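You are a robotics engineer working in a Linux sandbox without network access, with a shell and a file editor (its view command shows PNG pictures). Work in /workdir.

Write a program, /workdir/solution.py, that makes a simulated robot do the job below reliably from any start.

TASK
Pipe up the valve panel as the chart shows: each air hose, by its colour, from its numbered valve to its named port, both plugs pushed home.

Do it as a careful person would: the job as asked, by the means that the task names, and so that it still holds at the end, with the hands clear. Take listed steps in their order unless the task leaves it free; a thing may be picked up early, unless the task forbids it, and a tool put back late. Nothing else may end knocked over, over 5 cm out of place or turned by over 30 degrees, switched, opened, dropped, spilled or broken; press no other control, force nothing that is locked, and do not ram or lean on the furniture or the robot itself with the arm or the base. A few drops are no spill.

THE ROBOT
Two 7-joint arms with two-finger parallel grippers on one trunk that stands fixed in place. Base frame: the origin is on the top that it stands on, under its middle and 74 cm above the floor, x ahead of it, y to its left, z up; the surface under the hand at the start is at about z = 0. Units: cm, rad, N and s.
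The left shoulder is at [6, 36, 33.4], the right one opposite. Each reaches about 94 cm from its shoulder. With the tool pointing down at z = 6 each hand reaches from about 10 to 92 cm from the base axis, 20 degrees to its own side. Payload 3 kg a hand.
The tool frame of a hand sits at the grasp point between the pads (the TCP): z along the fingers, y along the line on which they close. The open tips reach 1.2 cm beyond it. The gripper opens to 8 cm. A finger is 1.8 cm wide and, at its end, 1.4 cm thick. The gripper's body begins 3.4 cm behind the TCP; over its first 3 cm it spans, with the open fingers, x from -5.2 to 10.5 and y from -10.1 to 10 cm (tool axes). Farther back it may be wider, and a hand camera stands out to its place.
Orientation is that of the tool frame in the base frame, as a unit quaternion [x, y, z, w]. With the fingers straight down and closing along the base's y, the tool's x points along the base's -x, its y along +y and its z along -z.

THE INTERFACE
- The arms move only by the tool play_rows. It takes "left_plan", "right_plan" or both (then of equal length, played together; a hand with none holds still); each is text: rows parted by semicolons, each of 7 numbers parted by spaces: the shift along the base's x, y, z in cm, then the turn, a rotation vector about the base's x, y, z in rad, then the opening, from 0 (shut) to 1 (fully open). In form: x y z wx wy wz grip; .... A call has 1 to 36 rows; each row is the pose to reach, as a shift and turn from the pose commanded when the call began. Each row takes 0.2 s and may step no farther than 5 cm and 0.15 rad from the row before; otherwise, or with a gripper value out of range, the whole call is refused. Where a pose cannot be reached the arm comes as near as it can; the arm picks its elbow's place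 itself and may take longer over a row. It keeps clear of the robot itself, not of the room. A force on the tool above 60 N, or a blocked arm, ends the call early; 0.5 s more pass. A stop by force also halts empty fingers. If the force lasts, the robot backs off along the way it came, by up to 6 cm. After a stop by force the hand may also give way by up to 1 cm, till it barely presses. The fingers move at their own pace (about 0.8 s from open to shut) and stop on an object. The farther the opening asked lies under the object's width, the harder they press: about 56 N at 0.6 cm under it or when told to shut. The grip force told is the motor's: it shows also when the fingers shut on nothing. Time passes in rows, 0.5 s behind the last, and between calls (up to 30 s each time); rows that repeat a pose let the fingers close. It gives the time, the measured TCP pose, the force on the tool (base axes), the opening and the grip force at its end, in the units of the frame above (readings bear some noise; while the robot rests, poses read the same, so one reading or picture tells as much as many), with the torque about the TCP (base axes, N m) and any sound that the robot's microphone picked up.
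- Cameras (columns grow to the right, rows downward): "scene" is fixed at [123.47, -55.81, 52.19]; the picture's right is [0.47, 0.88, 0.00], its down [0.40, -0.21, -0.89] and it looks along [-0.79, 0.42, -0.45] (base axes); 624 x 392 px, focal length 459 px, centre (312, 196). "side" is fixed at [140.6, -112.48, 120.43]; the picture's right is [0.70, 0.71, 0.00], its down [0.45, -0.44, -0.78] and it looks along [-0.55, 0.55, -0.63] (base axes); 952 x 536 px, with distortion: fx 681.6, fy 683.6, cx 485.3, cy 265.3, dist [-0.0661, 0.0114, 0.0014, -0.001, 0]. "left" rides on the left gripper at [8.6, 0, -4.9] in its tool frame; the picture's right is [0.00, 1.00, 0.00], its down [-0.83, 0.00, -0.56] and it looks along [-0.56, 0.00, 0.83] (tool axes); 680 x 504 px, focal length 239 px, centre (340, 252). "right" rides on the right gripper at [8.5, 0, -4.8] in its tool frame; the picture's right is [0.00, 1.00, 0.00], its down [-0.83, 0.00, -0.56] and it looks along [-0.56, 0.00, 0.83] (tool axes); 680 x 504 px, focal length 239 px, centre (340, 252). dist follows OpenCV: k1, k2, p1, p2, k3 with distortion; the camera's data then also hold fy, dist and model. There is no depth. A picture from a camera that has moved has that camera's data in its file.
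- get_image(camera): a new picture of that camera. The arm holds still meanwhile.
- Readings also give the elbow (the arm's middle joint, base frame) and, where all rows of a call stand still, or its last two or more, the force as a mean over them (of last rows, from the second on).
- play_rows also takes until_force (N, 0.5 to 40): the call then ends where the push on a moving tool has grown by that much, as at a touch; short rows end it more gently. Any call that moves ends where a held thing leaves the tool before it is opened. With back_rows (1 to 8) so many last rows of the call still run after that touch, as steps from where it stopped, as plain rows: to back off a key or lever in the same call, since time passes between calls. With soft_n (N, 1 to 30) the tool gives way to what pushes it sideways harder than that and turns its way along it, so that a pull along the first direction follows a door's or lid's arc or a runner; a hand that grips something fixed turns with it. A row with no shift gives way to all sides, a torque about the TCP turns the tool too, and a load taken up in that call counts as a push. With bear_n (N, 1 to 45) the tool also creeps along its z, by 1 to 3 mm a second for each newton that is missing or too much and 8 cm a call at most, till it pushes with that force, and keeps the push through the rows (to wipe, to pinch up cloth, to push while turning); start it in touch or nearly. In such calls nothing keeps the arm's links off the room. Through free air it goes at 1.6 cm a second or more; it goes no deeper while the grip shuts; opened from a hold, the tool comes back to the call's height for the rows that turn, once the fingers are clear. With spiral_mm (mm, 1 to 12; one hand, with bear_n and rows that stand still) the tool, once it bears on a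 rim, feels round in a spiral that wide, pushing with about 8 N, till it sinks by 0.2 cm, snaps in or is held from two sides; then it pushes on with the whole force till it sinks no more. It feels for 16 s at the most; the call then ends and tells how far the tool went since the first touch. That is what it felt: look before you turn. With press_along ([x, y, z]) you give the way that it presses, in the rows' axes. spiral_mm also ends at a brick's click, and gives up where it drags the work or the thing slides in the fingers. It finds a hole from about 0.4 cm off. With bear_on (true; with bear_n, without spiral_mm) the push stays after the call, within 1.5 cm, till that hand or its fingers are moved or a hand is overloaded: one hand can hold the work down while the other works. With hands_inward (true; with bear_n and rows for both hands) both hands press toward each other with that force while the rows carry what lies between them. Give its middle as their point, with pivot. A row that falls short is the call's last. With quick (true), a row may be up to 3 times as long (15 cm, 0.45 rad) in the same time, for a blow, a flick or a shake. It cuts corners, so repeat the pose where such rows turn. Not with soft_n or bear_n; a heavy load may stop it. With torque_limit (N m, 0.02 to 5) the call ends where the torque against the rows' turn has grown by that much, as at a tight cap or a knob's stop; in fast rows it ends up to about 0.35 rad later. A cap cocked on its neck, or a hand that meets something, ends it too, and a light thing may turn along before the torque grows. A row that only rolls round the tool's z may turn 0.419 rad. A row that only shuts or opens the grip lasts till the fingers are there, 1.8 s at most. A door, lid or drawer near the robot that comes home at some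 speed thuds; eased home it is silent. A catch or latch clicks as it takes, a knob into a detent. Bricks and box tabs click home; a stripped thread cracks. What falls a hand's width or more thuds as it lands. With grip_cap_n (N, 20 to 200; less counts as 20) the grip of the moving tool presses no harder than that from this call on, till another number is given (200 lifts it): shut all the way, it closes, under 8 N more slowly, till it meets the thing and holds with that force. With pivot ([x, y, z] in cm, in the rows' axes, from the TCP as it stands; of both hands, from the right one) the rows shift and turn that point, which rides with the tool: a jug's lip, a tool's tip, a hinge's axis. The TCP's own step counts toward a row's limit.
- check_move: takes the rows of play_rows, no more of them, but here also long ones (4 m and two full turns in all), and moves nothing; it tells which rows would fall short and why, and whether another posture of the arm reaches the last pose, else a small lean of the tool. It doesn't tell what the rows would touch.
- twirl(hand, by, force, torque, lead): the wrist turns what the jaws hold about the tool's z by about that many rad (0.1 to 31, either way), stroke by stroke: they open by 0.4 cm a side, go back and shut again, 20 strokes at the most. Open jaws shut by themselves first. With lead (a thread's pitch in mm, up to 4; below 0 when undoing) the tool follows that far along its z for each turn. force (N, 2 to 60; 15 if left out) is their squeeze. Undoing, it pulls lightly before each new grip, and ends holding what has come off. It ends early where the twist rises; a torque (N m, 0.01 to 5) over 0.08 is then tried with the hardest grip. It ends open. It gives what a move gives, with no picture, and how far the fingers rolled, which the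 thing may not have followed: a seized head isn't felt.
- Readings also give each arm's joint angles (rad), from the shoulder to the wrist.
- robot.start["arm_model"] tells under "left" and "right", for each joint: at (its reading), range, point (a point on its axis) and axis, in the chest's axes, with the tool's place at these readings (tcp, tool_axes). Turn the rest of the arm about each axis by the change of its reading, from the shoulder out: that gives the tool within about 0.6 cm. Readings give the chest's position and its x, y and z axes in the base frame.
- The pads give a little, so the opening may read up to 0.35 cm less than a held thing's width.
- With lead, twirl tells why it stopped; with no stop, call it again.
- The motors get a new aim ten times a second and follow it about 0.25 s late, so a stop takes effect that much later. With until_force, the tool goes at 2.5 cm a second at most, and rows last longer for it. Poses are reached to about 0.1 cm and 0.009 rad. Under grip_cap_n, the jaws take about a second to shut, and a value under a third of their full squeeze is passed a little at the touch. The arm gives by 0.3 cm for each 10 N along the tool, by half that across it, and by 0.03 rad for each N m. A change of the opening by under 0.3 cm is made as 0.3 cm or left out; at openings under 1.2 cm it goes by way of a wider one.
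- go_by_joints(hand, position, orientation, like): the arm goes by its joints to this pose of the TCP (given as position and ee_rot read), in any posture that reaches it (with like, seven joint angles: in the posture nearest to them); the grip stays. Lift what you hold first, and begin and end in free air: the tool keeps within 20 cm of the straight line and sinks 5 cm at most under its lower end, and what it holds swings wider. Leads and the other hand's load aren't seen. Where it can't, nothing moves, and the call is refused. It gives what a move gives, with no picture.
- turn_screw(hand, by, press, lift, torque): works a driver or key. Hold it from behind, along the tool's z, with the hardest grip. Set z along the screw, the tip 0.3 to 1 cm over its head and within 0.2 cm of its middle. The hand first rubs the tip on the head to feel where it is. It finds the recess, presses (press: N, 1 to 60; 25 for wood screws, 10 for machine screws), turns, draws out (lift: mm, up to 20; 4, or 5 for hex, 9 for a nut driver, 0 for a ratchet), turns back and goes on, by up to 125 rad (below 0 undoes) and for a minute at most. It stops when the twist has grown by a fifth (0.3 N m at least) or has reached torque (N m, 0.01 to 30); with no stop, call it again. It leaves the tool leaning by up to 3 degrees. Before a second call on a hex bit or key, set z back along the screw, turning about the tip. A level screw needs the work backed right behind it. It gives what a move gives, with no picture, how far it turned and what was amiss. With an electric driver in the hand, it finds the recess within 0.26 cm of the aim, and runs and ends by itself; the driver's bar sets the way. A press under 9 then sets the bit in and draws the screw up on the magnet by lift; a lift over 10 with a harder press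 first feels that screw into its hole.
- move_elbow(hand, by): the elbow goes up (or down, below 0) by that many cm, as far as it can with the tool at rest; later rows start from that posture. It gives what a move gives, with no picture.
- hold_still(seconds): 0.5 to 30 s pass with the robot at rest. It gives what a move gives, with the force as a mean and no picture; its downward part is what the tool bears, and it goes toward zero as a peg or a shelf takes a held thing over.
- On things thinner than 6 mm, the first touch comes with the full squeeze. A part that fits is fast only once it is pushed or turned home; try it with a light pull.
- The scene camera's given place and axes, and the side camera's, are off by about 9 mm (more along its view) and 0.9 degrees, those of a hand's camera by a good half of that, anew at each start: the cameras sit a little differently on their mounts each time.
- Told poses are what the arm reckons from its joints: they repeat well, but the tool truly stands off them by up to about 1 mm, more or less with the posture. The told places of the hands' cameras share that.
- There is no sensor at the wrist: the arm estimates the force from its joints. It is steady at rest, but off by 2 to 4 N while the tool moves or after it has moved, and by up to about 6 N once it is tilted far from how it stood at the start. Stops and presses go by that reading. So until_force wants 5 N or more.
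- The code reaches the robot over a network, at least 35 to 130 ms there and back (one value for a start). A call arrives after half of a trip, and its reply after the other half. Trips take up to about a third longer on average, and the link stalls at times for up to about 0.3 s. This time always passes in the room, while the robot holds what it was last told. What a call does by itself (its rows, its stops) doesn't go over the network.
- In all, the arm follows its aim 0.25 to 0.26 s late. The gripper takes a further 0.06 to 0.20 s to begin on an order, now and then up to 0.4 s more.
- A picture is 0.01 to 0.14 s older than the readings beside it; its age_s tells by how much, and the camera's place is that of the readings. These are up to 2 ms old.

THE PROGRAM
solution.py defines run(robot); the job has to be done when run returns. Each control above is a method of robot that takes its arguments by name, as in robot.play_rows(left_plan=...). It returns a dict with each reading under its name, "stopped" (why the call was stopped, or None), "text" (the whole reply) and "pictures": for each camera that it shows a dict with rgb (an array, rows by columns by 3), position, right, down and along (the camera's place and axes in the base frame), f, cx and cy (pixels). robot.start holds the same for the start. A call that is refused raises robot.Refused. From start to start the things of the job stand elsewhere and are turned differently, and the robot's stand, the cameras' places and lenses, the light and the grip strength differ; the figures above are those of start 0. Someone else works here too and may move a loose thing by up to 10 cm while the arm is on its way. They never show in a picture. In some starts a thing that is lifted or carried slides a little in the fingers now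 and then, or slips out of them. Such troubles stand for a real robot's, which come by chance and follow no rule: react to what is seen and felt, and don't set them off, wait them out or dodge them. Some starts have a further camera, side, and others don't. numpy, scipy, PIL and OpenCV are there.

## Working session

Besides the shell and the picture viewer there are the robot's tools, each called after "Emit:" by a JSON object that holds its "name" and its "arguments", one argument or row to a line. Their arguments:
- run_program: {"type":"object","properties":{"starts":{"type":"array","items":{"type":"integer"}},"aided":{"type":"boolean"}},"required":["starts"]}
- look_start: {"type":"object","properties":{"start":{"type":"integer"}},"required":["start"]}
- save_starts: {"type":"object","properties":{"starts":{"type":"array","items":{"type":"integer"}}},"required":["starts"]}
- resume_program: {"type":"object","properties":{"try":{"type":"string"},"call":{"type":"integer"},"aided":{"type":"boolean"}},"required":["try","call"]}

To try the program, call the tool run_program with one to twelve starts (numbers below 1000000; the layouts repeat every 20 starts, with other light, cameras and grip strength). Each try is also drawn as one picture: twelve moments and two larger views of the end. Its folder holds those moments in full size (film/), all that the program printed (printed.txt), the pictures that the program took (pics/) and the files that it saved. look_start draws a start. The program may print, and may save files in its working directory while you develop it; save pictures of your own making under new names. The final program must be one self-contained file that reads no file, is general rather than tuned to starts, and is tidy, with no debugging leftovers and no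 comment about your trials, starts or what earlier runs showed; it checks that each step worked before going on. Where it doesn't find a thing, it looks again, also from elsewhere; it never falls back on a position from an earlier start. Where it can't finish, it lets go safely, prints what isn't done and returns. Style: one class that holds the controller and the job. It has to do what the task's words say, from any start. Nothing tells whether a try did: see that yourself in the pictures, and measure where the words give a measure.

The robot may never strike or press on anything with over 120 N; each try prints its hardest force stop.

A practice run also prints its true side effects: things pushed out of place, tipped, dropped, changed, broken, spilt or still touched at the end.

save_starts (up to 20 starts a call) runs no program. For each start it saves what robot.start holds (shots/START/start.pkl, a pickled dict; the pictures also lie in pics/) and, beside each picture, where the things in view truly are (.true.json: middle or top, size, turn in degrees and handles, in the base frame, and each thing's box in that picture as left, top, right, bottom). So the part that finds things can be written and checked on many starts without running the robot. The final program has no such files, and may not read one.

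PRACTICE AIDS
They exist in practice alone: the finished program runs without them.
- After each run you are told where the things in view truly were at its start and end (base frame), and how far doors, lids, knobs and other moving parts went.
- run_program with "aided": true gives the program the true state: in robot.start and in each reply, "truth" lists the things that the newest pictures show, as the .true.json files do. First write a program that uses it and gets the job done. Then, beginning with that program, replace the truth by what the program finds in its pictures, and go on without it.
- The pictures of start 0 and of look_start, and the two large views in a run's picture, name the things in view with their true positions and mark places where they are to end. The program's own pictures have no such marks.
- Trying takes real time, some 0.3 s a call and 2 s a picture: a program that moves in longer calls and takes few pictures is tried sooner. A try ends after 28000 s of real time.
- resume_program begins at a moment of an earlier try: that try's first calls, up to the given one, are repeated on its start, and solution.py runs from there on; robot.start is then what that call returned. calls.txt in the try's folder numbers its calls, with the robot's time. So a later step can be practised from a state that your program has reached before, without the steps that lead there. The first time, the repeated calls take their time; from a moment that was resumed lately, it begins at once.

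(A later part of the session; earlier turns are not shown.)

```bash
cd /workdir && wc -l src/*.py dev/*.py && cat src/0_head.py src/a_geom.py
```

```text
   46 src/0_head.py
   88 src/a_geom.py
   96 src/b_panel.py
  192 src/c_hoses.py
   64 src/c_tchart.py
  184 src/d_arm.py
  562 src/e_job.py
   39 dev/base.py
   24 dev/e1.py
   20 dev/e2.py
   34 dev/e3.py
   20 dev/e4.py
    9 dev/e5.py
   15 dev/e6.py
   22 dev/e7.py
    8 dev/full.py
   33 dev/kin.py
   58 dev/log.py
   42 dev/vis.py
 1556 total
"""Pipes up the valve panel as its chart shows. Lengths are in cm, angles in rad."""
from contextlib import suppress
from itertools import product
from types import SimpleNamespace as Bag

import cv2
import numpy as np
from scipy.ndimage import map_coordinates
from scipy.optimize import least_squares, linear_sum_assignment
from scipy.spatial.transform import Rotation

UP = np.array([0.0, 0.0, 1.0])

# The robot.
HANDS = ("left", "right")
OTHER = {"left": "right", "right": "left"}
PARKED = np.array([-1.1, -0.6, 0, 2.1, 0, 1.4, -0.8])
RAISE = np.array([0, -0.5, 0, -0.3, 0, 0, 0])
JOINT_ROOM = 0.08
CAMERA_PLACE = np.array([8.7, 0.0, -4.9])
CAMERA_AXES = np.array([[0, -0.827, -0.562], [1, 0, 0], [0, -0.562, 0.827]])

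# The make of the panel. Its place, pitch and height are measured at every start.
ROWS = 7
PITCH = 4.2
FIRST_PORT = 34.2
SOCKET_HEIGHT = 4.0
VALVE_TOP = 9.9
PORT_TOP = 8.2

# The make of the hoses, between and about the middles of their plugs.
HOSE_LENGTH = 63
PLUG_RADIUS = 0.72
PLUG_TIP = 2.2
STEM = 1.5

# How a plug is held: the TCP's place behind its middle; the fingers' lean, with the camera ahead
# of the plug or behind it.
GRIP_BACK = 1.0
PLUG_GRIPS = ((0.32, True), (0.5, True), (0.38, False), (0.22, False))

# Where the camera stands to look over the table: along the panel, out from it, up.
SURVEY_SPOTS = ((30, 20, 42), (30, 25, 50), (14, 16, 40), (46, 16, 40))
ROUNDS = 70


# ---------------------------------------------------------------- geometry and pictures


def unit(v):
    v = np.asarray(v, float)
    return v / np.linalg.norm(v, axis=-1, keepdims=True)


def level(angle):
    """The horizontal unit vector with this bearing."""
    return np.array([np.cos(angle), np.sin(angle), 0.0])


def bearing(v):
    return float(np.arctan2(v[1], v[0]))


def wrap(angle):
    return (angle + np.pi) % (2 * np.pi) - np.pi


def turn(vector):
    return Rotation.from_rotvec(vector).as_matrix()


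def turn_between(start, end):
    return Rotation.from_matrix(end @ np.swapaxes(start, -1, -2)).as_rotvec()


def tool_axes(heading, lean, camera_ahead=True):
    """The tool's axes with the fingers leaning from straight down toward a heading."""
    z = np.sin(lean) * level(heading) - np.cos(lean) * UP
    x = (np.cos(lean) * level(heading) + np.sin(lean) * UP) * (1 if camera_ahead else -1)
    return np.column_stack([x, np.cross(z, x), z])


def make_view(picture, camera):
    """A picture with its camera; pixel centres lie at whole numbers."""
    axes = np.column_stack([picture["right"], picture["down"], picture["along"]])
    return Bag(camera=camera, rgb=np.ascontiguousarray(picture["rgb"]),
               place=np.array(picture["position"], float),
               axes=Rotation.from_matrix(axes).as_matrix(),
               focal=picture["f"], centre=np.array([picture["cx"], picture["cy"]]) - 0.5)


def remount(view, error):
    """The view with its camera shifted and turned by a mounting error."""
    return Bag(**{**vars(view), "place": view.place + view.axes @ error[:3],
                  "axes": view.axes @ turn(error[3:])})


def project(view, points):
    """Pixels of points in space; those behind the camera land far outside."""
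    local = (np.asarray(points) - view.place) @ view.axes
    ray = local[..., :2] / np.maximum(local[..., 2:], 1e-3)
    return np.clip(view.centre + view.focal * ray, -9999, 9999)


def in_frame(view, pixels, margin=2):
    """Which pixels lie in the part of a hand's picture that the fingers leave free."""
    size = np.array([view.rgb.shape[1], view.centre[1] + 0.33 * view.focal])
    return ((pixels >= margin) & (pixels <= size - 1 - margin)).all(-1)


def sample(image, pixels):
    """The image's values at a two-dimensional array of pixels."""
    return cv2.remap(image, pixels.astype(np.float32), None, cv2.INTER_LINEAR,
                     borderMode=cv2.BORDER_REPLICATE)


def lattice(origin, across, down, columns, rows):
    """The points of a plane, laid out like a picture."""
    return origin + columns[None, :, None] * across + rows[:, None, None] * down


def span(low, high, step):
    return low + step * np.arange(round((high - low) / step) + 1)


def ramp(value, zero, one):
    return np.clip((value - zero) / (one - zero), 0, 1).astype(np.float32)


def disc(radius):
    size = 2 * int(round(radius)) + 1
    return cv2.getStructuringElement(cv2.MORPH_ELLIPSE, (size, size))
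```

```bash
cd /workdir && cat src/d_arm.py
```

```text
# ---------------------------------------------------------------- the arms


def make_arm(model, chest):
    axes = unit(model["axis"])
    cross = np.array([np.cross(np.eye(3), axis) for axis in axes])
    points = np.vstack([model["point"], model["tcp"]]) + chest
    low, high = np.array(model["range"]).T
    return Bag(at=np.array(model["at"]), low=low, high=high, axes=axes, cross=cross,
               shoulder=points[0], links=np.diff(points, axis=0),
               tool=Rotation.from_matrix(np.transpose(model["tool_axes"])).as_matrix())


def chain(arm, postures):
    """Joint points (the TCP last), joint axes and tool axes for a stack of postures."""
    change = (np.atleast_2d(postures) - arm.at)[..., None, None]
    turns = np.eye(3) + np.sin(change) * arm.cross + (1 - np.cos(change)) * (arm.cross @ arm.cross)
    points, axes = np.empty((len(change), 8, 3)), np.empty((len(change), 7, 3))
    points[:, 0], total = arm.shoulder, np.eye(3)
    for joint in range(7):
        total = total @ turns[:, joint]
        axes[:, joint] = total @ arm.axes[joint]
        points[:, joint + 1] = points[:, joint] + total @ arm.links[joint]
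    return points, axes, total @ arm.tool


def reach(arm, postures, place, tool, steps):
    """Moves postures to a tool pose by the least joint motion; also tells which got there."""
    for step in range(steps + 1):
        points, axes, now = chain(arm, postures)
        error = np.hstack([(place - points[:, 7]) / 100, turn_between(now, tool)])
        if step == steps:
            return postures, np.abs(error).max(1) < 1e-3
        jacobian = np.concatenate([np.cross(axes, points[:, 7:] - points[:, :7]) / 100, axes], 2)
        normal = jacobian.transpose(0, 2, 1) @ jacobian + 1e-4 * np.eye(6)
        move = (jacobian @ np.linalg.solve(normal, error[..., None]))[..., 0]
        move /= np.maximum(1, np.abs(move).max(1, keepdims=True) / 0.5)
        postures = np.clip(postures + move, arm.low, arm.high)


def joint_room(arm, postures):
    """How far postures stay from the joints' ends, a stretched elbow and a folded wrist."""
    ends = np.minimum(postures - arm.low, arm.high - postures).min(-1)
    return np.minimum(ends, np.minimum(postures[..., 3] - 0.62, 2.3 - postures[..., 5]))


def postures_for(arm, place, tool):
    """A spread of postures that all give this tool pose."""
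    seeds = np.random.default_rng(0).uniform([-1.6, -0.6, -1.4, 1.2, -2.6, -0.3, -3.4],
                                             [1.9, 1.1, 1.4, 2.8, 2.6, 1.4, 1.9], (64, 7))
    found, there = reach(arm, seeds, place, tool, 18)
    found = found[there & (joint_room(arm, found) > JOINT_ROOM)]
    return found[np.unique(np.round(found / 0.25), axis=0, return_index=True)[1]]


def between(poses, shift=4.0, angle=0.14):
    """Poses in even steps along straight legs, without the first."""
    steps = []
    for (start, first), (end, last) in zip(poses, poses[1:]):
        vector = turn_between(first, last)
        count = int(max(np.linalg.norm(end - start) / shift, np.linalg.norm(vector) / angle)) + 1
        steps += [(start + (end - start) * part, turn(vector * part) @ first)
                  for part in np.arange(1, count + 1) / count]
    return steps


def hand_shape():
    """Balls (x, y, z, radius in tool axes) round the gripper's body, its box and its camera."""
    balls = [(x, y, z, 0.5) for y in span(-9.75, 9.75, 1.95) for side in (-1, 1)
             for x, z in ((1.8 * side, -3.95), (2.2 * side, -9.8))]
    balls += [(x, y, z, 0.2) for y in (-1.5, 1.5)
              for x, z in ((-3.2, -4.9), (-4.1, -4.9), (-5.0, -4.9), (-5.0, -8.2))]
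    balls += [(9.2, 0, -6.5, 1.9), (6.3, 0, -7.6, 1.4), (4.0, 0, -8.6, 1.4)]
    return np.array(balls)


HAND_BALLS = hand_shape()
LINK_RADII = np.array([7, 7, 7, 6.5, 6.5, 6.5, 6.5, 6.3, 6, 5, 4.2, 5.2, 5.5, 5.2, 5, 4.6, 3, 3])


def arm_shape(arm, postures):
    """Middles of the balls round the links and round the hand, and the TCP."""
    points, axes, tool = chain(arm, postures)
    shoulder, upper, elbow, wrist, tcp = (points[:, k] for k in (0, 2, 3, 4, 7))
    back = axes[:, 4] * np.sign(((elbow - wrist) * axes[:, 4]).sum(1, keepdims=True))
    side, down = -np.sign(arm.shoulder[1]) * axes[:, 5], tool[..., 2]
    links = [shoulder + 6 * axes[:, 1], shoulder - 6 * axes[:, 1],
             0.65 * shoulder + 0.35 * upper, 0.4 * shoulder + 0.6 * upper,
             0.2 * shoulder + 0.5 * upper + 0.3 * elbow,
             elbow + 5.5 * axes[:, 3], elbow - 5.5 * axes[:, 3],
             wrist + 31 * back, wrist + 23 * back, wrist + 16 * back + 5 * side,
             wrist + 8 * back + 8.5 * side, wrist + 8 * side, wrist,
             tcp - 20.7 * down, tcp - 24 * down, tcp - 14 * down,
             tcp + tool @ np.array([-4.2, 4.2, -12.5]), tcp + tool @ np.array([-4.2, -4.2, -12.5])]
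    return np.stack(links, 1), tcp[:, None] + HAND_BALLS[:, :3] @ tool.transpose(0, 2, 1), tcp


def box_distance(points, middle, axes, half):
    beyond = np.abs((points - middle) @ axes) - half
    return np.linalg.norm(np.maximum(beyond, 0), axis=-1) + np.minimum(beyond.max(-1), 0)


def rod_distance(points, start, end, radius):
    line = np.subtract(end, start)
    part = np.clip((points - start) @ line / (line @ line), 0, 1)
    return np.linalg.norm(points - start - part[..., None] * line, axis=-1) - radius


def balls_distance(points, middles, radii):
    squares = (points ** 2).sum(-1)[..., None] + (middles ** 2).sum(-1)[..., None, :] \
        - 2 * points @ np.swapaxes(middles, -1, -2)
    return (np.sqrt(np.maximum(squares, 0)) - radii).min(-1)


def room_distance(panel, points):
    """Distance to the panel, the chart behind it, the robot's post and its arms' bases."""
    along, depth, height = np.moveaxis((points - on_table(panel, 0, 0)) @ panel.axes, -1, 0)
    chart = np.maximum(abs(along - 30) - 31, 0.866 * abs(depth - 26.3) + 0.5 * (height - 30))
    valves = box_distance(points, on_table(panel, 3 * panel.pitch, -4.2), panel.axes,
                          [3.6 * panel.pitch, 4.2, VALVE_TOP])
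    ports = box_distance(points, on_table(panel, panel.length - 3 * panel.pitch, -2.7), panel.axes,
                         [3.6 * panel.pitch, 2.7, PORT_TOP])
    mirrored = np.stack([points[..., 0], abs(points[..., 1]), points[..., 2]], -1)
    seated = (panel.sockets[sorted(panel.seated)] - panel.origin) @ panel.along
    aside = abs(along[..., None] - seated).min(-1, initial=99)
    plugs = np.linalg.norm([aside, np.minimum(depth + 2.4, 0), height - SOCKET_HEIGHT], axis=0) - 0.8
    return np.min([chart, valves, ports, plugs,
                   box_distance(points, [0, 0, 0], np.eye(3), [7, 6, 12]),
                   rod_distance(points, [-1, 0, 10], [-13, 0, 70], 3),
                   box_distance(mirrored, [1.8, 36, 0], np.eye(3), [11.4, 9.5, 14]),
                   rod_distance(mirrored, [6, 36, 0], [6, 36, 26], 7.5)], axis=0)


def hand_gap(panel, place, tool):
    """The gap between the hand alone and the room or the table."""
    balls = place + HAND_BALLS[:, :3] @ tool.T
    return (np.minimum(room_distance(panel, balls), balls[:, 2] - panel.table)
            - HAND_BALLS[:, 3]).min()


def fingers_drop(tool):
    """How far the fingers' lowest corner lies under the TCP."""
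    return 0.9 * abs(tool[2, 0]) - 1.2 * tool[2, 2]


def standing(panel, place, tool):
    """The pose over a place in which the fingers just clear the table."""
    return np.r_[place[:2], panel.table + fingers_drop(tool) + 0.1], tool


def raised(pose, height):
    return pose[0] + height * UP, pose[1]


def hovering(pose):
    """The pose from which the hand's camera has a close look at where it is to grip."""
    place, tool = pose
    return place + 9 * UP - 7 * max(tool[2, 0], 0) * level(bearing(tool[:, 0])), tool


def cheapest(plans):
    return min(filter(None, plans), key=lambda plan: plan.cost, default=None)


def plug_route(panel, plug, socket, grip, pick=None):
    """The poses that take a plug from where it lies into a socket."""
    lean, camera_ahead = grip
    axis = np.cos(plug.pitch) * level(plug.heading) + np.sin(plug.pitch) * UP
    if pick is None:
        place = plug.place - GRIP_BACK * axis
        tool = tool_axes(plug.heading, lean + np.clip(plug.pitch, -0.3, 0.15), camera_ahead)
        pick = raised(standing(panel, place, tool), max(place[2] - panel.table - PLUG_RADIUS, 0))
    tool = tool_axes(panel.heading, lean + np.clip(plug.pitch, -0.3, 0.15) - plug.pitch, camera_ahead)
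    tip = (plug.place + PLUG_TIP * axis - pick[0]) @ pick[1] * [1, 0, 1]
    mouth = panel.sockets[socket] - tool @ tip
    carry = [raised(pick, 2), (pick[0] + 8 * UP - 2 * level(plug.heading), pick[1]),
             (mouth - 4 * panel.inward + 5 * UP, tool),
             (mouth - 1.3 * panel.inward + 3 * UP, tool), (mouth - 1.2 * panel.inward, tool)]
    seat = (mouth + STEM * panel.inward, tool)
    leave = (seat[0] + 9 * UP - 2 * panel.inward, tool)
    return Bag(pick=pick, carry=carry, mouth=(mouth, tool),
               poses=[hovering(pick), raised(pick, 2), pick, *carry, seat, leave])
```

```bash
cd /workdir && sed -n 1,330p src/e_job.py
```

```text
# ---------------------------------------------------------------- the job


class PanelPiper:
    """Drives the robot and pipes up the panel."""

    def __init__(self, robot):
        self.robot, self.reply = robot, robot.start
        self.arms = {hand: make_arm(robot.start["arm_model"][hand], robot.start["chest position"])
                     for hand in HANDS}
        self.opening = dict.fromkeys(HANDS, 8.0)
        self.mounts = dict.fromkeys(HANDS, np.zeros(6))
        self.frame = make_view(robot.start["pictures"]["left"], "left")
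        self.socket_views, self.hands = [], []
        self.panel = self.chart = self.table = None
        self.blocked, self.setbacks = set(), np.zeros(2 * ROWS)
        self.random = np.random.default_rng(0)

    # ------------------------------------------------------------ readings and motion

    def pose(self, hand):
        return (np.array(self.reply[f"{hand}_position"]),
                Rotation.from_quat(self.reply[f"{hand}_ee_rot"]).as_matrix())

    def posture(self, hand):
        return np.array(self.reply[f"{hand}_joint angles"])

    def force(self, hand):
        return np.array(self.reply[f"{hand}_contact_force"])

    def width(self, hand):
        return self.reply[f"{hand}_grip_width"]

    def play(self, hand, steps, **options):
        """Plays rows of shifts and turns at the hand's present opening."""
        plan = "; ".join(" ".join(f"{value:.4f}" for value in [*step, self.opening[hand] / 8])
                         for step in steps)
        self.reply = self.robot.play_rows(**{f"{hand}_plan": plan}, **options)

    def move(self, hand, poses, shift=3.0, **options):
        """Takes the tool along straight legs; tells whether it went on without a stop."""
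        steps = between([self.pose(hand), *poses], shift)
        for first in range(0, len(steps), 36):
            place, tool = self.pose(hand)
            self.play(hand, [np.r_[aim - place, turn_between(tool, axes)]
                             for aim, axes in steps[first:first + 36]], **options)
            if self.reply["stopped"]:
                return False
        return True

    def clearance(self, hand, postures, beside=None, floor=0.0):
        """The least gap of each posture to the room, the table, the other arm and itself."""
        other = OTHER[hand]
        links, balls, tcp = arm_shape(self.arms[hand], postures)
        their_links, their_balls, _ = arm_shape(self.arms[other],
                                                PARKED if beside is None else beside)
        middles = np.concatenate([links[:, 4:], balls], 1)
        radii = np.r_[LINK_RADII[4:] + 1, HAND_BALLS[:, 3]]
        if floor:
            middles, radii = np.concatenate([middles, tcp[:, None]], 1), np.r_[radii, 3]
        gaps = np.min([room_distance(self.panel, middles),
                       middles[..., 2] - self.panel.table - floor,
                       balls_distance(middles, their_links, LINK_RADII + 2),
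                       balls_distance(middles, their_balls[:, ::6], 7)], axis=0) - radii
        own = balls_distance(middles[:, 7:], links[:, :5], LINK_RADII[:5] + 1) - radii[7:]
        return np.minimum(gaps.min(1), own.min(1))

    def travel(self, hand, goal):
        """Takes an empty hand through free air to a posture; tells whether it got there."""
        arm, start, beside = self.arms[hand], self.posture(hand), self.posture(OTHER[hand])
        ends = np.minimum(self.clearance(hand, [start, goal], beside, 4.0), 3.0) - 0.3
        parts = np.linspace(0, 1, 41)
        wanted = np.interp(parts, [0, 0.08, 0.3, 0.7, 0.92, 1], np.repeat([ends[0], 2.7, ends[1]], 2))
        for spread in np.linspace(0, 1.1, 400):
            via = (start + goal) / 2 + spread * (self.random.normal(size=7) * 0.7 + RAISE)
            via = np.clip(via, arm.low + 0.2, arm.high - 0.2)
            path = np.vstack([np.linspace(start, via, 21), np.linspace(via, goal, 21)[1:]])
            if joint_room(arm, via) > 0 and (self.clearance(hand, path, beside, 4.0) > wanted).all():
                break
        else:
            return False
        last = 0
        for k in range(1, len(path)):
            if k == 40 or k == 20 and spread or abs(path[k + 1] - path[last])[:6].max() > 0.9:
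                if not self.swing(hand, path[last + 1:k + 1]):
                    return False
                last = k
        return True

    def swing(self, hand, path):
        """Follows postures by the joints as far as the robot agrees to, and the rest by rows."""
        points, _, tools = chain(self.arms[hand], path)
        poses, done = list(zip(points[:, 7], tools)), 0
        for k in range(len(path) - 1, 0, -3):
            with suppress(self.robot.Refused):
                self.reply = self.robot.go_by_joints(
                    hand=hand, position=points[k, 7].tolist(), like=path[k].tolist(),
                    orientation=Rotation.from_matrix(tools[k]).as_quat().tolist())
                done = k + 1
                break
        if done and self.reply["stopped"] or not self.move(hand, poses[done:]):
            return False
        return abs(self.posture(hand) - path[-1]).max() < 0.6

    def go(self, hand, goal):
        """Parks the other arm and travels; tells whether that worked."""
        self.hands.sort(key=lambda name: name != hand)
        for arm, posture, near in ((OTHER[hand], PARKED, 0.3), (hand, goal, 0.03)):
            if abs(self.posture(arm) - posture).max() > near \
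                    and not any(self.travel(arm, posture) for _ in range(3)):
                return False
        return True

    def plan(self, hand, poses, starts=None):
        """The best posture from which the tool can follow these poses, and its cost; or None."""
        arm, least = self.arms[hand], JOINT_ROOM if starts is None else 0.01
        if min(hand_gap(self.panel, *pose) for pose in poses) < 0.1:
            return None
        postures = starts = postures_for(arm, *poses[0]) if starts is None else starts
        rooms = np.full(len(starts), 0.5)
        for place, tool in between(poses, 5.0, 0.25):
            if len(starts):
                postures, there = reach(arm, postures, place, tool, 3)
                rooms = np.minimum(rooms, joint_room(arm, postures))
                keep = there & (rooms > least) & (self.clearance(hand, postures) > 0.1)
                starts, postures, rooms = starts[keep], postures[keep], rooms[keep]
        if not len(starts):
            return None
        costs = (0.15 * np.linalg.norm(starts - self.posture(hand), axis=1) + 0.25 / rooms
                 + 0.5 * (hand != self.hands[0]))
        return Bag(hand=hand, posture=starts[costs.argmin()], cost=costs.min())

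    def can_follow(self, hand, poses):
        return self.plan(hand, [self.pose(hand), *poses], self.posture(hand)[None]) is not None

    def set_fingers(self, hand, opening):
        """Opens or shuts the fingers and gives the width that they reach."""
        self.opening[hand] = opening
        self.play(hand, np.zeros((4, 6)))
        return self.width(hand)

    def touch_down(self, hand, pose):
        """Lowers the fingers to a pose or till they touch; gives their height over the table."""
        if not self.move(hand, [raised(pose, 2)], 2.0):
            return np.inf
        spare = pose[0][2] - fingers_drop(pose[1]) - self.panel.table
        self.move(hand, [raised(pose, -0.8 if spare < 0.3 else 0)], 0.15, until_force=7)
        place, tool = self.pose(hand)
        height = place[2] - fingers_drop(tool) - self.panel.table
        self.move(hand, [(np.r_[pose[0][:2], place[2] + (0.1 if height < 0.25 else -0.05)], pose[1])])
        return height

    def let_go(self, hand):
        """Opens the fingers a little and draws the hand up."""
        if self.opening[hand] == 0:
            self.set_fingers(hand, max(self.width(hand) + 0.9, 2.3))
        place, tool = self.pose(hand)
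        self.move(hand, [(place + 2 * UP - 0.5 * tool[:, 2], tool),
                         (np.r_[(place - 6 * tool[:, 2])[:2], self.panel.table + 13], tool)], 2.0)

    # ------------------------------------------------------------ looking

    def snap(self, hand):
        return make_view(self.robot.get_image(camera=hand)["pictures"][hand], hand)

    def vantage(self, hand, eye, tool):
        """The nearest free posture that puts the hand's camera at eye; or None."""
        postures = postures_for(self.arms[hand], eye - tool @ CAMERA_PLACE, tool)
        if len(postures):
            postures = postures[self.clearance(hand, postures, floor=4.0) > 1.5]
        return min(postures, key=lambda p: np.linalg.norm(p - self.posture(hand)), default=None)

    def view_from(self, eye, tool):
        return Bag(**{**vars(self.frame), "place": eye, "axes": tool @ CAMERA_AXES})

    def look_at(self, points, eye):
        """A view from eye that takes in these points, by whichever hand gets there; or None."""
        tools = [tool_axes(self.panel.heading + swing, lean) for lean in (0.36, 0, -0.4, 0.7)
                 for swing in (0, 0.3, -0.3, np.pi, np.pi + 0.3, np.pi - 0.3)]
        tools = [tool for tool in tools
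                 if in_frame(self.frame, project(self.view_from(eye, tool), points), 12).all()]
        for hand in list(self.hands):
            postures = [self.vantage(hand, eye, tool) for tool in tools]
            nearest = min((p for p in postures if p is not None), default=None,
                          key=lambda p: np.linalg.norm(p - self.posture(hand)))
            if nearest is not None and self.go(hand, nearest):
                return remount(self.snap(hand), self.mounts[hand])
        return None

    def find_panel(self):
        """Raises both hands and finds the panel roughly from above."""
        for hand in HANDS:
            place, tool = self.pose(hand)
            self.move(hand, [(np.r_[place[:2], 52], tool)], 4.0)
        for x, y in ((54, 20), (62, 38), (40, 30)):
            spots = {"left": np.array([x, y, 56.0]), "right": np.array([x, -y, 56.0])}
            for hand in sorted(HANDS, key=lambda h: self.pose(h)[0][1] / spots[h][1]):
                self.move(hand, [(spots[hand], tool_axes(np.pi, 0.33))], 4.0)
            self.panel = guess_panel([self.snap(hand) for hand in HANDS])
            if self.panel:
                return
        raise RuntimeError("the panel was not found")

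    def calibrate(self, hand):
        """Views the sockets from all round, to fix the panel and this hand's camera."""
        stands = []
        for along, swing, lean in product((10, 22, 38, 50), np.arange(8) * np.pi / 4, (0.0, 0.65)):
            eye = on_table(self.panel, along, 15, 23)
            tool = tool_axes(self.panel.heading + swing, lean)
            count = len(sockets_in_view(self.view_from(eye, tool), self.panel))
            if count >= 5:
                stands.append(Bag(eye=eye, tool=tool, worth=count, novelty=9.0))
        seen = 0
        while stands and seen < 6:
            stand = stands.pop(np.argmax([s.worth * s.novelty for s in stands]))
            posture = self.vantage(hand, stand.eye, stand.tool)
            if posture is None or not self.go(hand, posture):
                continue
            seen += self.sight_sockets(self.snap(hand), first=not seen)
            for s in stands:
                s.novelty = min(s.novelty, np.linalg.norm(turn_between(s.tool, stand.tool))
                                + np.linalg.norm(s.eye - stand.eye) / 40)
        if seen >= 3:
            self.hands.insert(0, hand)

    def sight_sockets(self, view, first):
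        """Refits panel and cameras with the sockets in this view; tells whether there were any."""
        def sighting(view, slip=0.0):
            panel = make_panel(self.panel.fit + np.r_[slip * PITCH * self.panel.along, 0, 0, 0])
            return view, *find_rings(remount(view, self.mounts[view.camera]), panel, 1.7, 3.0)

        newest = max((sighting(view, slip) for slip in ((0, -0.5, 0.5, -1, 1) if first else (0,))),
                     key=lambda found: len(found[1]))
        if len(newest[1]) < 3:
            return False
        sightings = [found for found in map(sighting, self.socket_views) if found[1]]
        self.panel, self.mounts = adjust(self.panel, self.mounts, [*sightings, newest])
        self.socket_views.append(view)
        return True

    def study_chart(self):
        """Reads the chart and the ports' labels."""
        labels = np.array([label_plane(self.panel, socket) for socket in self.panel.sockets[ROWS:]])
        for along, out, up in ((0, 0, 0), (-8, 3, 4), (8, 2, 2), (-16, 6, 9), (0, 10, 14)):
            sheet = self.look_at(chart_plane(self.panel)[::50, 80:-79:40],
                                 on_table(self.panel, 31 + along, 4 + out, 36 + up))
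            ports = self.look_at(labels[:, ::23, ::41],
                                 on_table(self.panel, 44 + along, 15 + out, 22 + up))
            self.chart = sheet and ports and read_chart(sheet, ports, self.panel)
            if self.chart:
                return
        raise RuntimeError("the chart could not be read")

    def survey(self, spot):
        """Looks over the table from a spot and lists the hoses' loose ends."""
        along, out, height = spot
        corners = [on_table(self.panel, along + side * height, out + edge * height)
                   for side in (-1, 1) for edge in (-0.48, 0.45)]
        view = self.look_at(corners, on_table(self.panel, *spot))
        if view is None:
            return []
        self.table = map_table(view, self.panel, on_table(self.panel, 30, 22, 0.6), (130, 64), 0.15)
        return [end for colour in self.chart for end in self.loose_ends(colour)]

    def loose_ends(self, colour):
        """This hose's unplugged ends, each with its socket and the hose's line from it on."""
        wanted = [socket for socket in self.chart[colour] if socket not in self.panel.seated]
        line = find_hose(self.table, colour) if wanted else []
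        if len(line) < 12:
            return []
        anchor = None
        if len(wanted) == 2:
            lines = sorted([line, line[::-1]], key=lambda way: way[0] @ self.panel.along)
        else:
            anchor = self.panel.sockets[sum(self.chart[colour]) - wanted[0]] - 2 * self.panel.inward
            nearest = np.linalg.norm(line - anchor, axis=1).argmin()
            lines = [line if 2 * nearest > len(line) else line[::-1]]
        return [Bag(colour=colour, socket=socket, line=way, anchor=anchor,
                    plug=fit_plug(self.table, colour, way[0], bearing(way[0] - way[3])))
                for socket, way in zip(wanted, lines)]

    def close_look(self, hand, place, height):
        view = remount(self.snap(hand), self.mounts[hand])
        middle = np.r_[place[:2], self.panel.table + height]
        return map_table(view, self.panel, middle, (26, 26), 0.08, self.table.split)

    def locate(self, hand, plug):
        """The plug under the hovering hand, from two looks side by side; None if it isn't there."""
        table = self.close_look(hand, plug.place, PLUG_RADIUS)
        plug = fit_plug(table, plug.colour, plug.place, plug.heading)
        self.note("close", plug.doubt, hemmed_in(table, plug), plug=plug, table=table)
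        if plug.doubt > 0.3:
            return None
        place, tool = self.pose(hand)
        for aside in sorted((place + 6 * tool[:, 1], place - 6 * tool[:, 1]),
                            key=lambda spot: -hand_gap(self.panel, spot, tool)):
            if self.can_follow(hand, [(aside, tool)]) and self.move(hand, [(aside, tool)]):
                table = self.close_look(hand, plug.place, PLUG_RADIUS)
                self.move(hand, [(place, tool)])
                again = fit_plug(table, plug.colour, plug.place, plug.heading)
                solid = in_depth(plug, again)
                lift = solid.place[2] - plug.place[2]
                self.note("stereo", again.doubt, lift, solid.pitch, plug=solid, table=table)
                return solid if again.doubt < 0.3 and 0.25 < lift < 4 and abs(solid.pitch) < 0.6 else plug
        return plug

    # ------------------------------------------------------------ plugging in

    def plan_plugging(self, plug, socket):
        """The best arm, grip and posture to take this plug straight to its socket; or None."""
        plans = []
        for rank, grip in enumerate(PLUG_GRIPS):
            for hand in self.hands:
                plan = self.plan(hand, plug_route(self.panel, plug, socket, grip).poses)
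                if plan:
                    plan.grip, plan.cost = grip, plan.cost + 0.5 * rank
                    plans.append(plan)
        return cheapest(plans)

    def plug_in(self, end, plan):
        """Picks up a plug and pushes it home; tells whether it sits."""
        hand = plan.hand
        self.blocked.add(end.socket)
        if not self.go(hand, plan.posture):
            return False
        self.opening[hand] = 2.3
        plug = self.locate(hand, end.plug)
        if plug is None:
            if self.setbacks[end.socket] % 2 < 1:
                self.blocked.discard(end.socket)
```

```bash
cd /workdir && sed -n 330,570p src/e_job.py
```

```text
                self.blocked.discard(end.socket)
            return False
        route = plug_route(self.panel, plug, end.socket, plan.grip)
        if not self.can_follow(hand, route.poses[1:]):
            self.note("cannot follow")
            return False
        height = self.touch_down(hand, route.pick)
        held = height < plug.place[2] - self.panel.table + 0.3 and 1.3 < self.set_fingers(hand, 0) < 1.7
        self.note("touch", height, self.width(hand), hand=hand)
        if not held:
            self.let_go(hand)
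            return False
        self.blocked.discard(end.socket)
        plug.place[2] = max(plug.place[2] + height * (height < 0.25), self.panel.table + height + 0.25)
        route = plug_route(self.panel, plug, end.socket, plan.grip, self.pose(hand))
        seated = self.carry(hand, route.carry, end) and self.insert(hand, *route.mouth)
        if not seated and self.width(hand) > 0.25:
            self.take_back(hand, route)
        self.let_go(hand)
        return seated

    def take_back(self, hand, route):
        """Lays a plug back the way it came."""
        place = self.pose(hand)[0]
        reached = np.argmin([np.linalg.norm(pose[0] - place) for pose in route.carry])
        if self.move(hand, route.carry[reached::-1], 2.0):
            self.touch_down(hand, route.pick)

    def carry(self, hand, poses, end):
        """Carries a hose's end, feeling for a taut hose; tells whether it arrived in the grip."""
        guard = {"until_force": 18} if self.panel.seated else {}
        arrived = self.move(hand, poses, 2.0, **guard) and self.width(hand) > 0.25
        self.note("carried", arrived, self.width(hand), hand=hand, colour=end.colour, shot=not arrived)
        return arrived

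    def insert(self, hand, mouth, tool):
        """Feels the plug into its socket and pushes it home; tells whether it sits."""
        inward = self.panel.inward
        for lift in (0, 0.35, -0.35, 0.7, -0.7):
            self.move(hand, [(mouth + lift * UP - 0.6 * inward, tool)], 0.5)
            if self.width(hand) < 1.2:
                break
            rest = self.force(hand)
            self.play(hand, np.zeros((5, 6)), press_along=inward.tolist(), bear_n=12, spiral_mm=5)
            self.note("felt", lift, (self.pose(hand)[0] - mouth) @ self.panel.axes, hand=hand)
            if self.snapped() or (self.pose(hand)[0] - mouth) @ inward > 0.4 and self.push_home(hand, rest):
                return True
            self.note("failed", hand=hand, shot=True)
            place = self.pose(hand)[0]
            self.move(hand, [(place - ((place - mouth) @ inward + 1) * inward, tool)], 0.4)
        return False

    def snapped(self):
        return any(line.startswith("heard") and "snap" in line for line in self.reply["text"].split("\n"))

    def push_home(self, hand, rest):
        """Pushes ever harder, giving way to side forces, till the plug snaps in; tells if it did."""
        inward, aside, given = self.panel.inward, np.zeros(3), np.zeros(3)
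        for push in (20, 28, 35, 41, 45, 45, 45):
            self.play(hand, [np.r_[aside, 0, 0, 0]] * 5, press_along=inward.tolist(), bear_n=push)
            given += aside
            home, force = self.snapped(), self.force(hand) - rest
            self.note("push", push, force @ self.panel.axes, home, hand=hand)
            if home:
                break
            aside = 0.03 * (force - (force @ inward) * inward)
        self.play(hand, [np.r_[-given * min(row / 3, 1), 0, 0, 0] for row in range(1, 8)],
                  press_along=inward.tolist(), bear_n=3)
        return home or self.snapped()

    # ------------------------------------------------------------ laying a plug free

    def holds(self, end):
        """Ways to take hold of a hose near a loose end, the most promising first."""
        free, holds = len(end.line) - (6 if end.anchor is None else 18), []
        for back in (0, 5, 7, 9, 12, 15, 19, 23, 28, 34, 41, 49, 57):
            if back > free or back == 0 and end.plug.doubt > 0.5:
                continue
            place, heading, width = end.plug.place, end.plug.heading, 2.4
            if back:
                place, width = end.line[back], 1.5
                heading = bearing(end.line[back - 2] - end.line[back + 2])
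            for skew in (0, 0.4, -0.4, 0.8, -0.8) + ((1.15, -1.15) if back else ()):
                opening = (width + 1.8 * np.sin(abs(skew))) / np.cos(skew)
                crowd = crowding(self.table, end.colour, place, heading + skew, 1.4, opening / 2 + 1.6)
                for lean, ahead in product((0, 0.35, -0.35, 0.7, -0.7), (True, False)):
                    pose = standing(self.panel, place - 0.4 * level(heading),
                                    tool_axes(heading + skew, lean, ahead))
                    cost = (0.25 * back + 2 * abs(skew) + abs(lean)
                            + (crowd > 0.1) * (12 if back or skew or lean else 2.5)
                            + 2 * self.setbacks[end.socket] * self.random.random())
                    if hand_gap(self.panel, *pose) > 0.5:
                        holds.append(Bag(back=back, place=place, heading=heading, skew=skew,
                                         opening=opening, pose=pose, cost=cost))
        return sorted(holds, key=lambda hold: hold.cost)

    def awkwardness(self, colour, place, heading):
        """How badly a plug at this place would lie for being picked up."""
        spot = np.r_[place[:2], self.panel.table + 3]
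        along, depth, _ = (place - self.panel.origin) @ self.panel.axes
        cramped = min(np.linalg.norm((place - arm.shoulder)[:2]) for arm in self.arms.values())
        return (1.5 * max(0, 12.5 - room_distance(self.panel, spot)) + 0.4 * max(0, 29 - cramped)
                + 0.5 * max(0, place[0] - 72) + 0.3 * max(0, 20 - place[0])
                + 0.2 * max(0, abs(along - 30) - 42) + 0.3 * max(0, depth + 12)
                + min(crowding(self.table, colour, place, heading, 2.4, 2.8), 5)
                + 0.2 * min(crowding(self.table, colour, place, heading, 4.0, 5.0), 12))

    def lay_downs(self, end, hold):
        """A spread of poses in which to put a held hose down, each with where its plug would lie."""
        stiff, options, chosen = np.exp(-(hold.back / 14) ** 2), [], []
        chord = np.linalg.norm(end.plug.place - hold.place)
        for far, way, swing in product((4, 7, 10, 14, 19), np.arange(16) * np.pi / 8, (0, 0.5, -0.5)):
            step = far * level(hold.heading + way)
            target = hold.place + step
            if end.anchor is not None and np.linalg.norm(target - end.anchor) > max(
                    HOSE_LENGTH - hold.back - 9, np.linalg.norm(hold.place - end.anchor)):
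                continue
            tail = turn(stiff * swing * UP) @ (end.plug.place - hold.place) - (1 - stiff) * step
            plug = Bag(place=target + tail * min(1, chord / (np.linalg.norm(tail) + 1e-6)),
                       heading=end.plug.heading + stiff * swing, pitch=0.0)
            cost = (self.awkwardness(end.colour, plug.place, plug.heading)
                    + (1 - stiff) * self.awkwardness(end.colour, target, hold.heading + swing)
                    + far * (0.1 - 0.05 * stiff * np.cos(way))
                    + 2 * abs(swing - 0.04 * far * np.sin(way) * stiff)
                    + self.setbacks[end.socket] * self.random.random())
            options.append(Bag(cost=cost, plug=plug, pose=(
                hold.pose[0] + step, turn((swing - hold.skew) * UP) @ hold.pose[1])))
        for option in sorted(options, key=lambda option: option.cost):
            if all(np.linalg.norm(option.pose[0] - other.pose[0]) > 4.5 for other in chosen):
                chosen.append(option)
        return [option for option in chosen[:7] if option.cost < chosen[0].cost + 6]

    def plan_shift(self, end):
        """An arm, a hold and a place that lay this end's plug ready to be taken; or None."""
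        plans = []
        for hold in self.holds(end)[:120]:
            approach = [hovering(hold.pose), raised(hold.pose, 2), hold.pose]
            hands = [hand for hand in self.hands if self.plan(hand, approach)]
            for option in self.lay_downs(end, hold) if hands else ():
                poses = [*approach, raised(hold.pose, 6), raised(option.pose, 6), option.pose,
                         raised(option.pose, 11)]
                plan = cheapest(self.plan(hand, poses) for hand in hands)
                if plan:
                    plan.hold, plan.lay_down = hold, option.pose
                    if self.plan_plugging(option.plug, end.socket):
                        return plan
                    plan.cost += hold.cost + option.cost
                    plans.append(plan)
            if len(plans) > 8:
                break
        return cheapest(plans)

    def shift(self, end, plan):
        """Takes a hose by its plug or farther along and lays it elsewhere; tells if it did."""
        hand, hold = plan.hand, plan.hold
        if not self.go(hand, plan.posture):
            return False
        table = self.close_look(hand, hold.place, 0.35 if hold.back else PLUG_RADIUS)
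        if hold.back:
            place = centre_on_hose(table, end.colour, hold.place, hold.heading)
        else:
            plug = fit_plug(table, end.colour, hold.place, hold.heading)
            place = plug.place if plug.doubt < 0.5 else None
        self.note("close", None if place is None else place - hold.place, table=table)
        if place is None:
            return False
        pose = standing(self.panel, hold.pose[0] + place - hold.place, hold.pose[1])
        if hand_gap(self.panel, *pose) < 0.1:
            return False
        self.opening[hand] = hold.opening
        height = self.touch_down(hand, pose)
        held = height < 1.3 and 0.25 < self.set_fingers(hand, 0) < (1.4 if hold.back else 1.9)
        self.note("touch", height, self.width(hand))
        moved = held and self.carry(hand, [raised(pose, 6), raised(plan.lay_down, 6)], end)
        if moved:
            self.touch_down(hand, plan.lay_down)
        self.let_go(hand)
        return moved

    # ------------------------------------------------------------ the whole

    def urgency(self, end):
        """Plugs in front of the sockets come first, before finished hoses hang over them."""
        along, depth, _ = (end.plug.place - self.panel.origin) @ self.panel.axes
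        distance = -depth + np.clip(2 * (abs(along - 30) - 32), 0, 22)
        return (distance + 14 * (end.anchor is not None and distance > 14)
                + 4 * hemmed_in(self.table, end.plug) + 15 * (end.plug.doubt > 0.45)
                + 4 * self.setbacks[end.socket])

    def work_on(self, end):
        """Plugs an end in or lays it ready for that; tells whether there was a way to try."""
        ready = end.plug.doubt < 0.45 and end.socket not in self.blocked
        self.blocked.discard(end.socket)
        plan = ready and self.plan_plugging(end.plug, end.socket)
        self.note("WORK", end.colour, end.socket, ((end.plug.place - self.panel.origin) @ self.panel.axes)[:2], wrap(end.plug.heading - self.panel.heading), end.plug.doubt, len(end.line), ready, plan and (plan.hand, plan.grip, plan.cost), end=end)
        if plan:
            if self.plug_in(end, plan):
                self.panel.seated.add(end.socket)
                self.note("seated")
            else:
                self.setbacks[end.socket] += 1
            return True
        plan = self.plan_shift(end)
        self.note("shift", plan and (plan.hand, plan.hold.back, plan.hold.skew, plan.hold.pose[1][2, 0], plan.hold.cost, ((plan.lay_down[0] - plan.hold.pose[0]) @ self.panel.axes)[:2]))
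        self.setbacks[end.socket] += 0.25 if plan and self.shift(end, plan) else 1
        return bool(plan)

    def inspect(self):
        """Looks along the sockets and takes those that show empty off the seated ones."""
        for sockets in np.split(np.arange(2 * ROWS), 2):
            along = (self.panel.sockets[sockets].mean(0) - self.panel.origin) @ self.panel.along
            view = self.look_at(self.panel.sockets[sockets], on_table(self.panel, along, 15, 25))
            if view:
                self.panel.seated -= set(find_rings(view, self.panel, 0.8, 0.8)[0]) & set(sockets)
            self.note("INSPECT", bool(view), len(self.panel.seated))

    def pipe_up(self):
        self.find_panel()
        for hand in HANDS:
            self.calibrate(hand)
        self.study_chart()
        spot = 0
        for _ in range(ROUNDS):
            ends = sorted(self.survey(SURVEY_SPOTS[spot % len(SURVEY_SPOTS)]), key=self.urgency)
            spot = 0 if any(self.work_on(end) for end in ends) else spot + 1
            if len(self.panel.seated) == 2 * ROWS:
                self.inspect()
            if len(self.panel.seated) == 2 * ROWS:
                return

    def note(self, *args, **more):
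        pass
```

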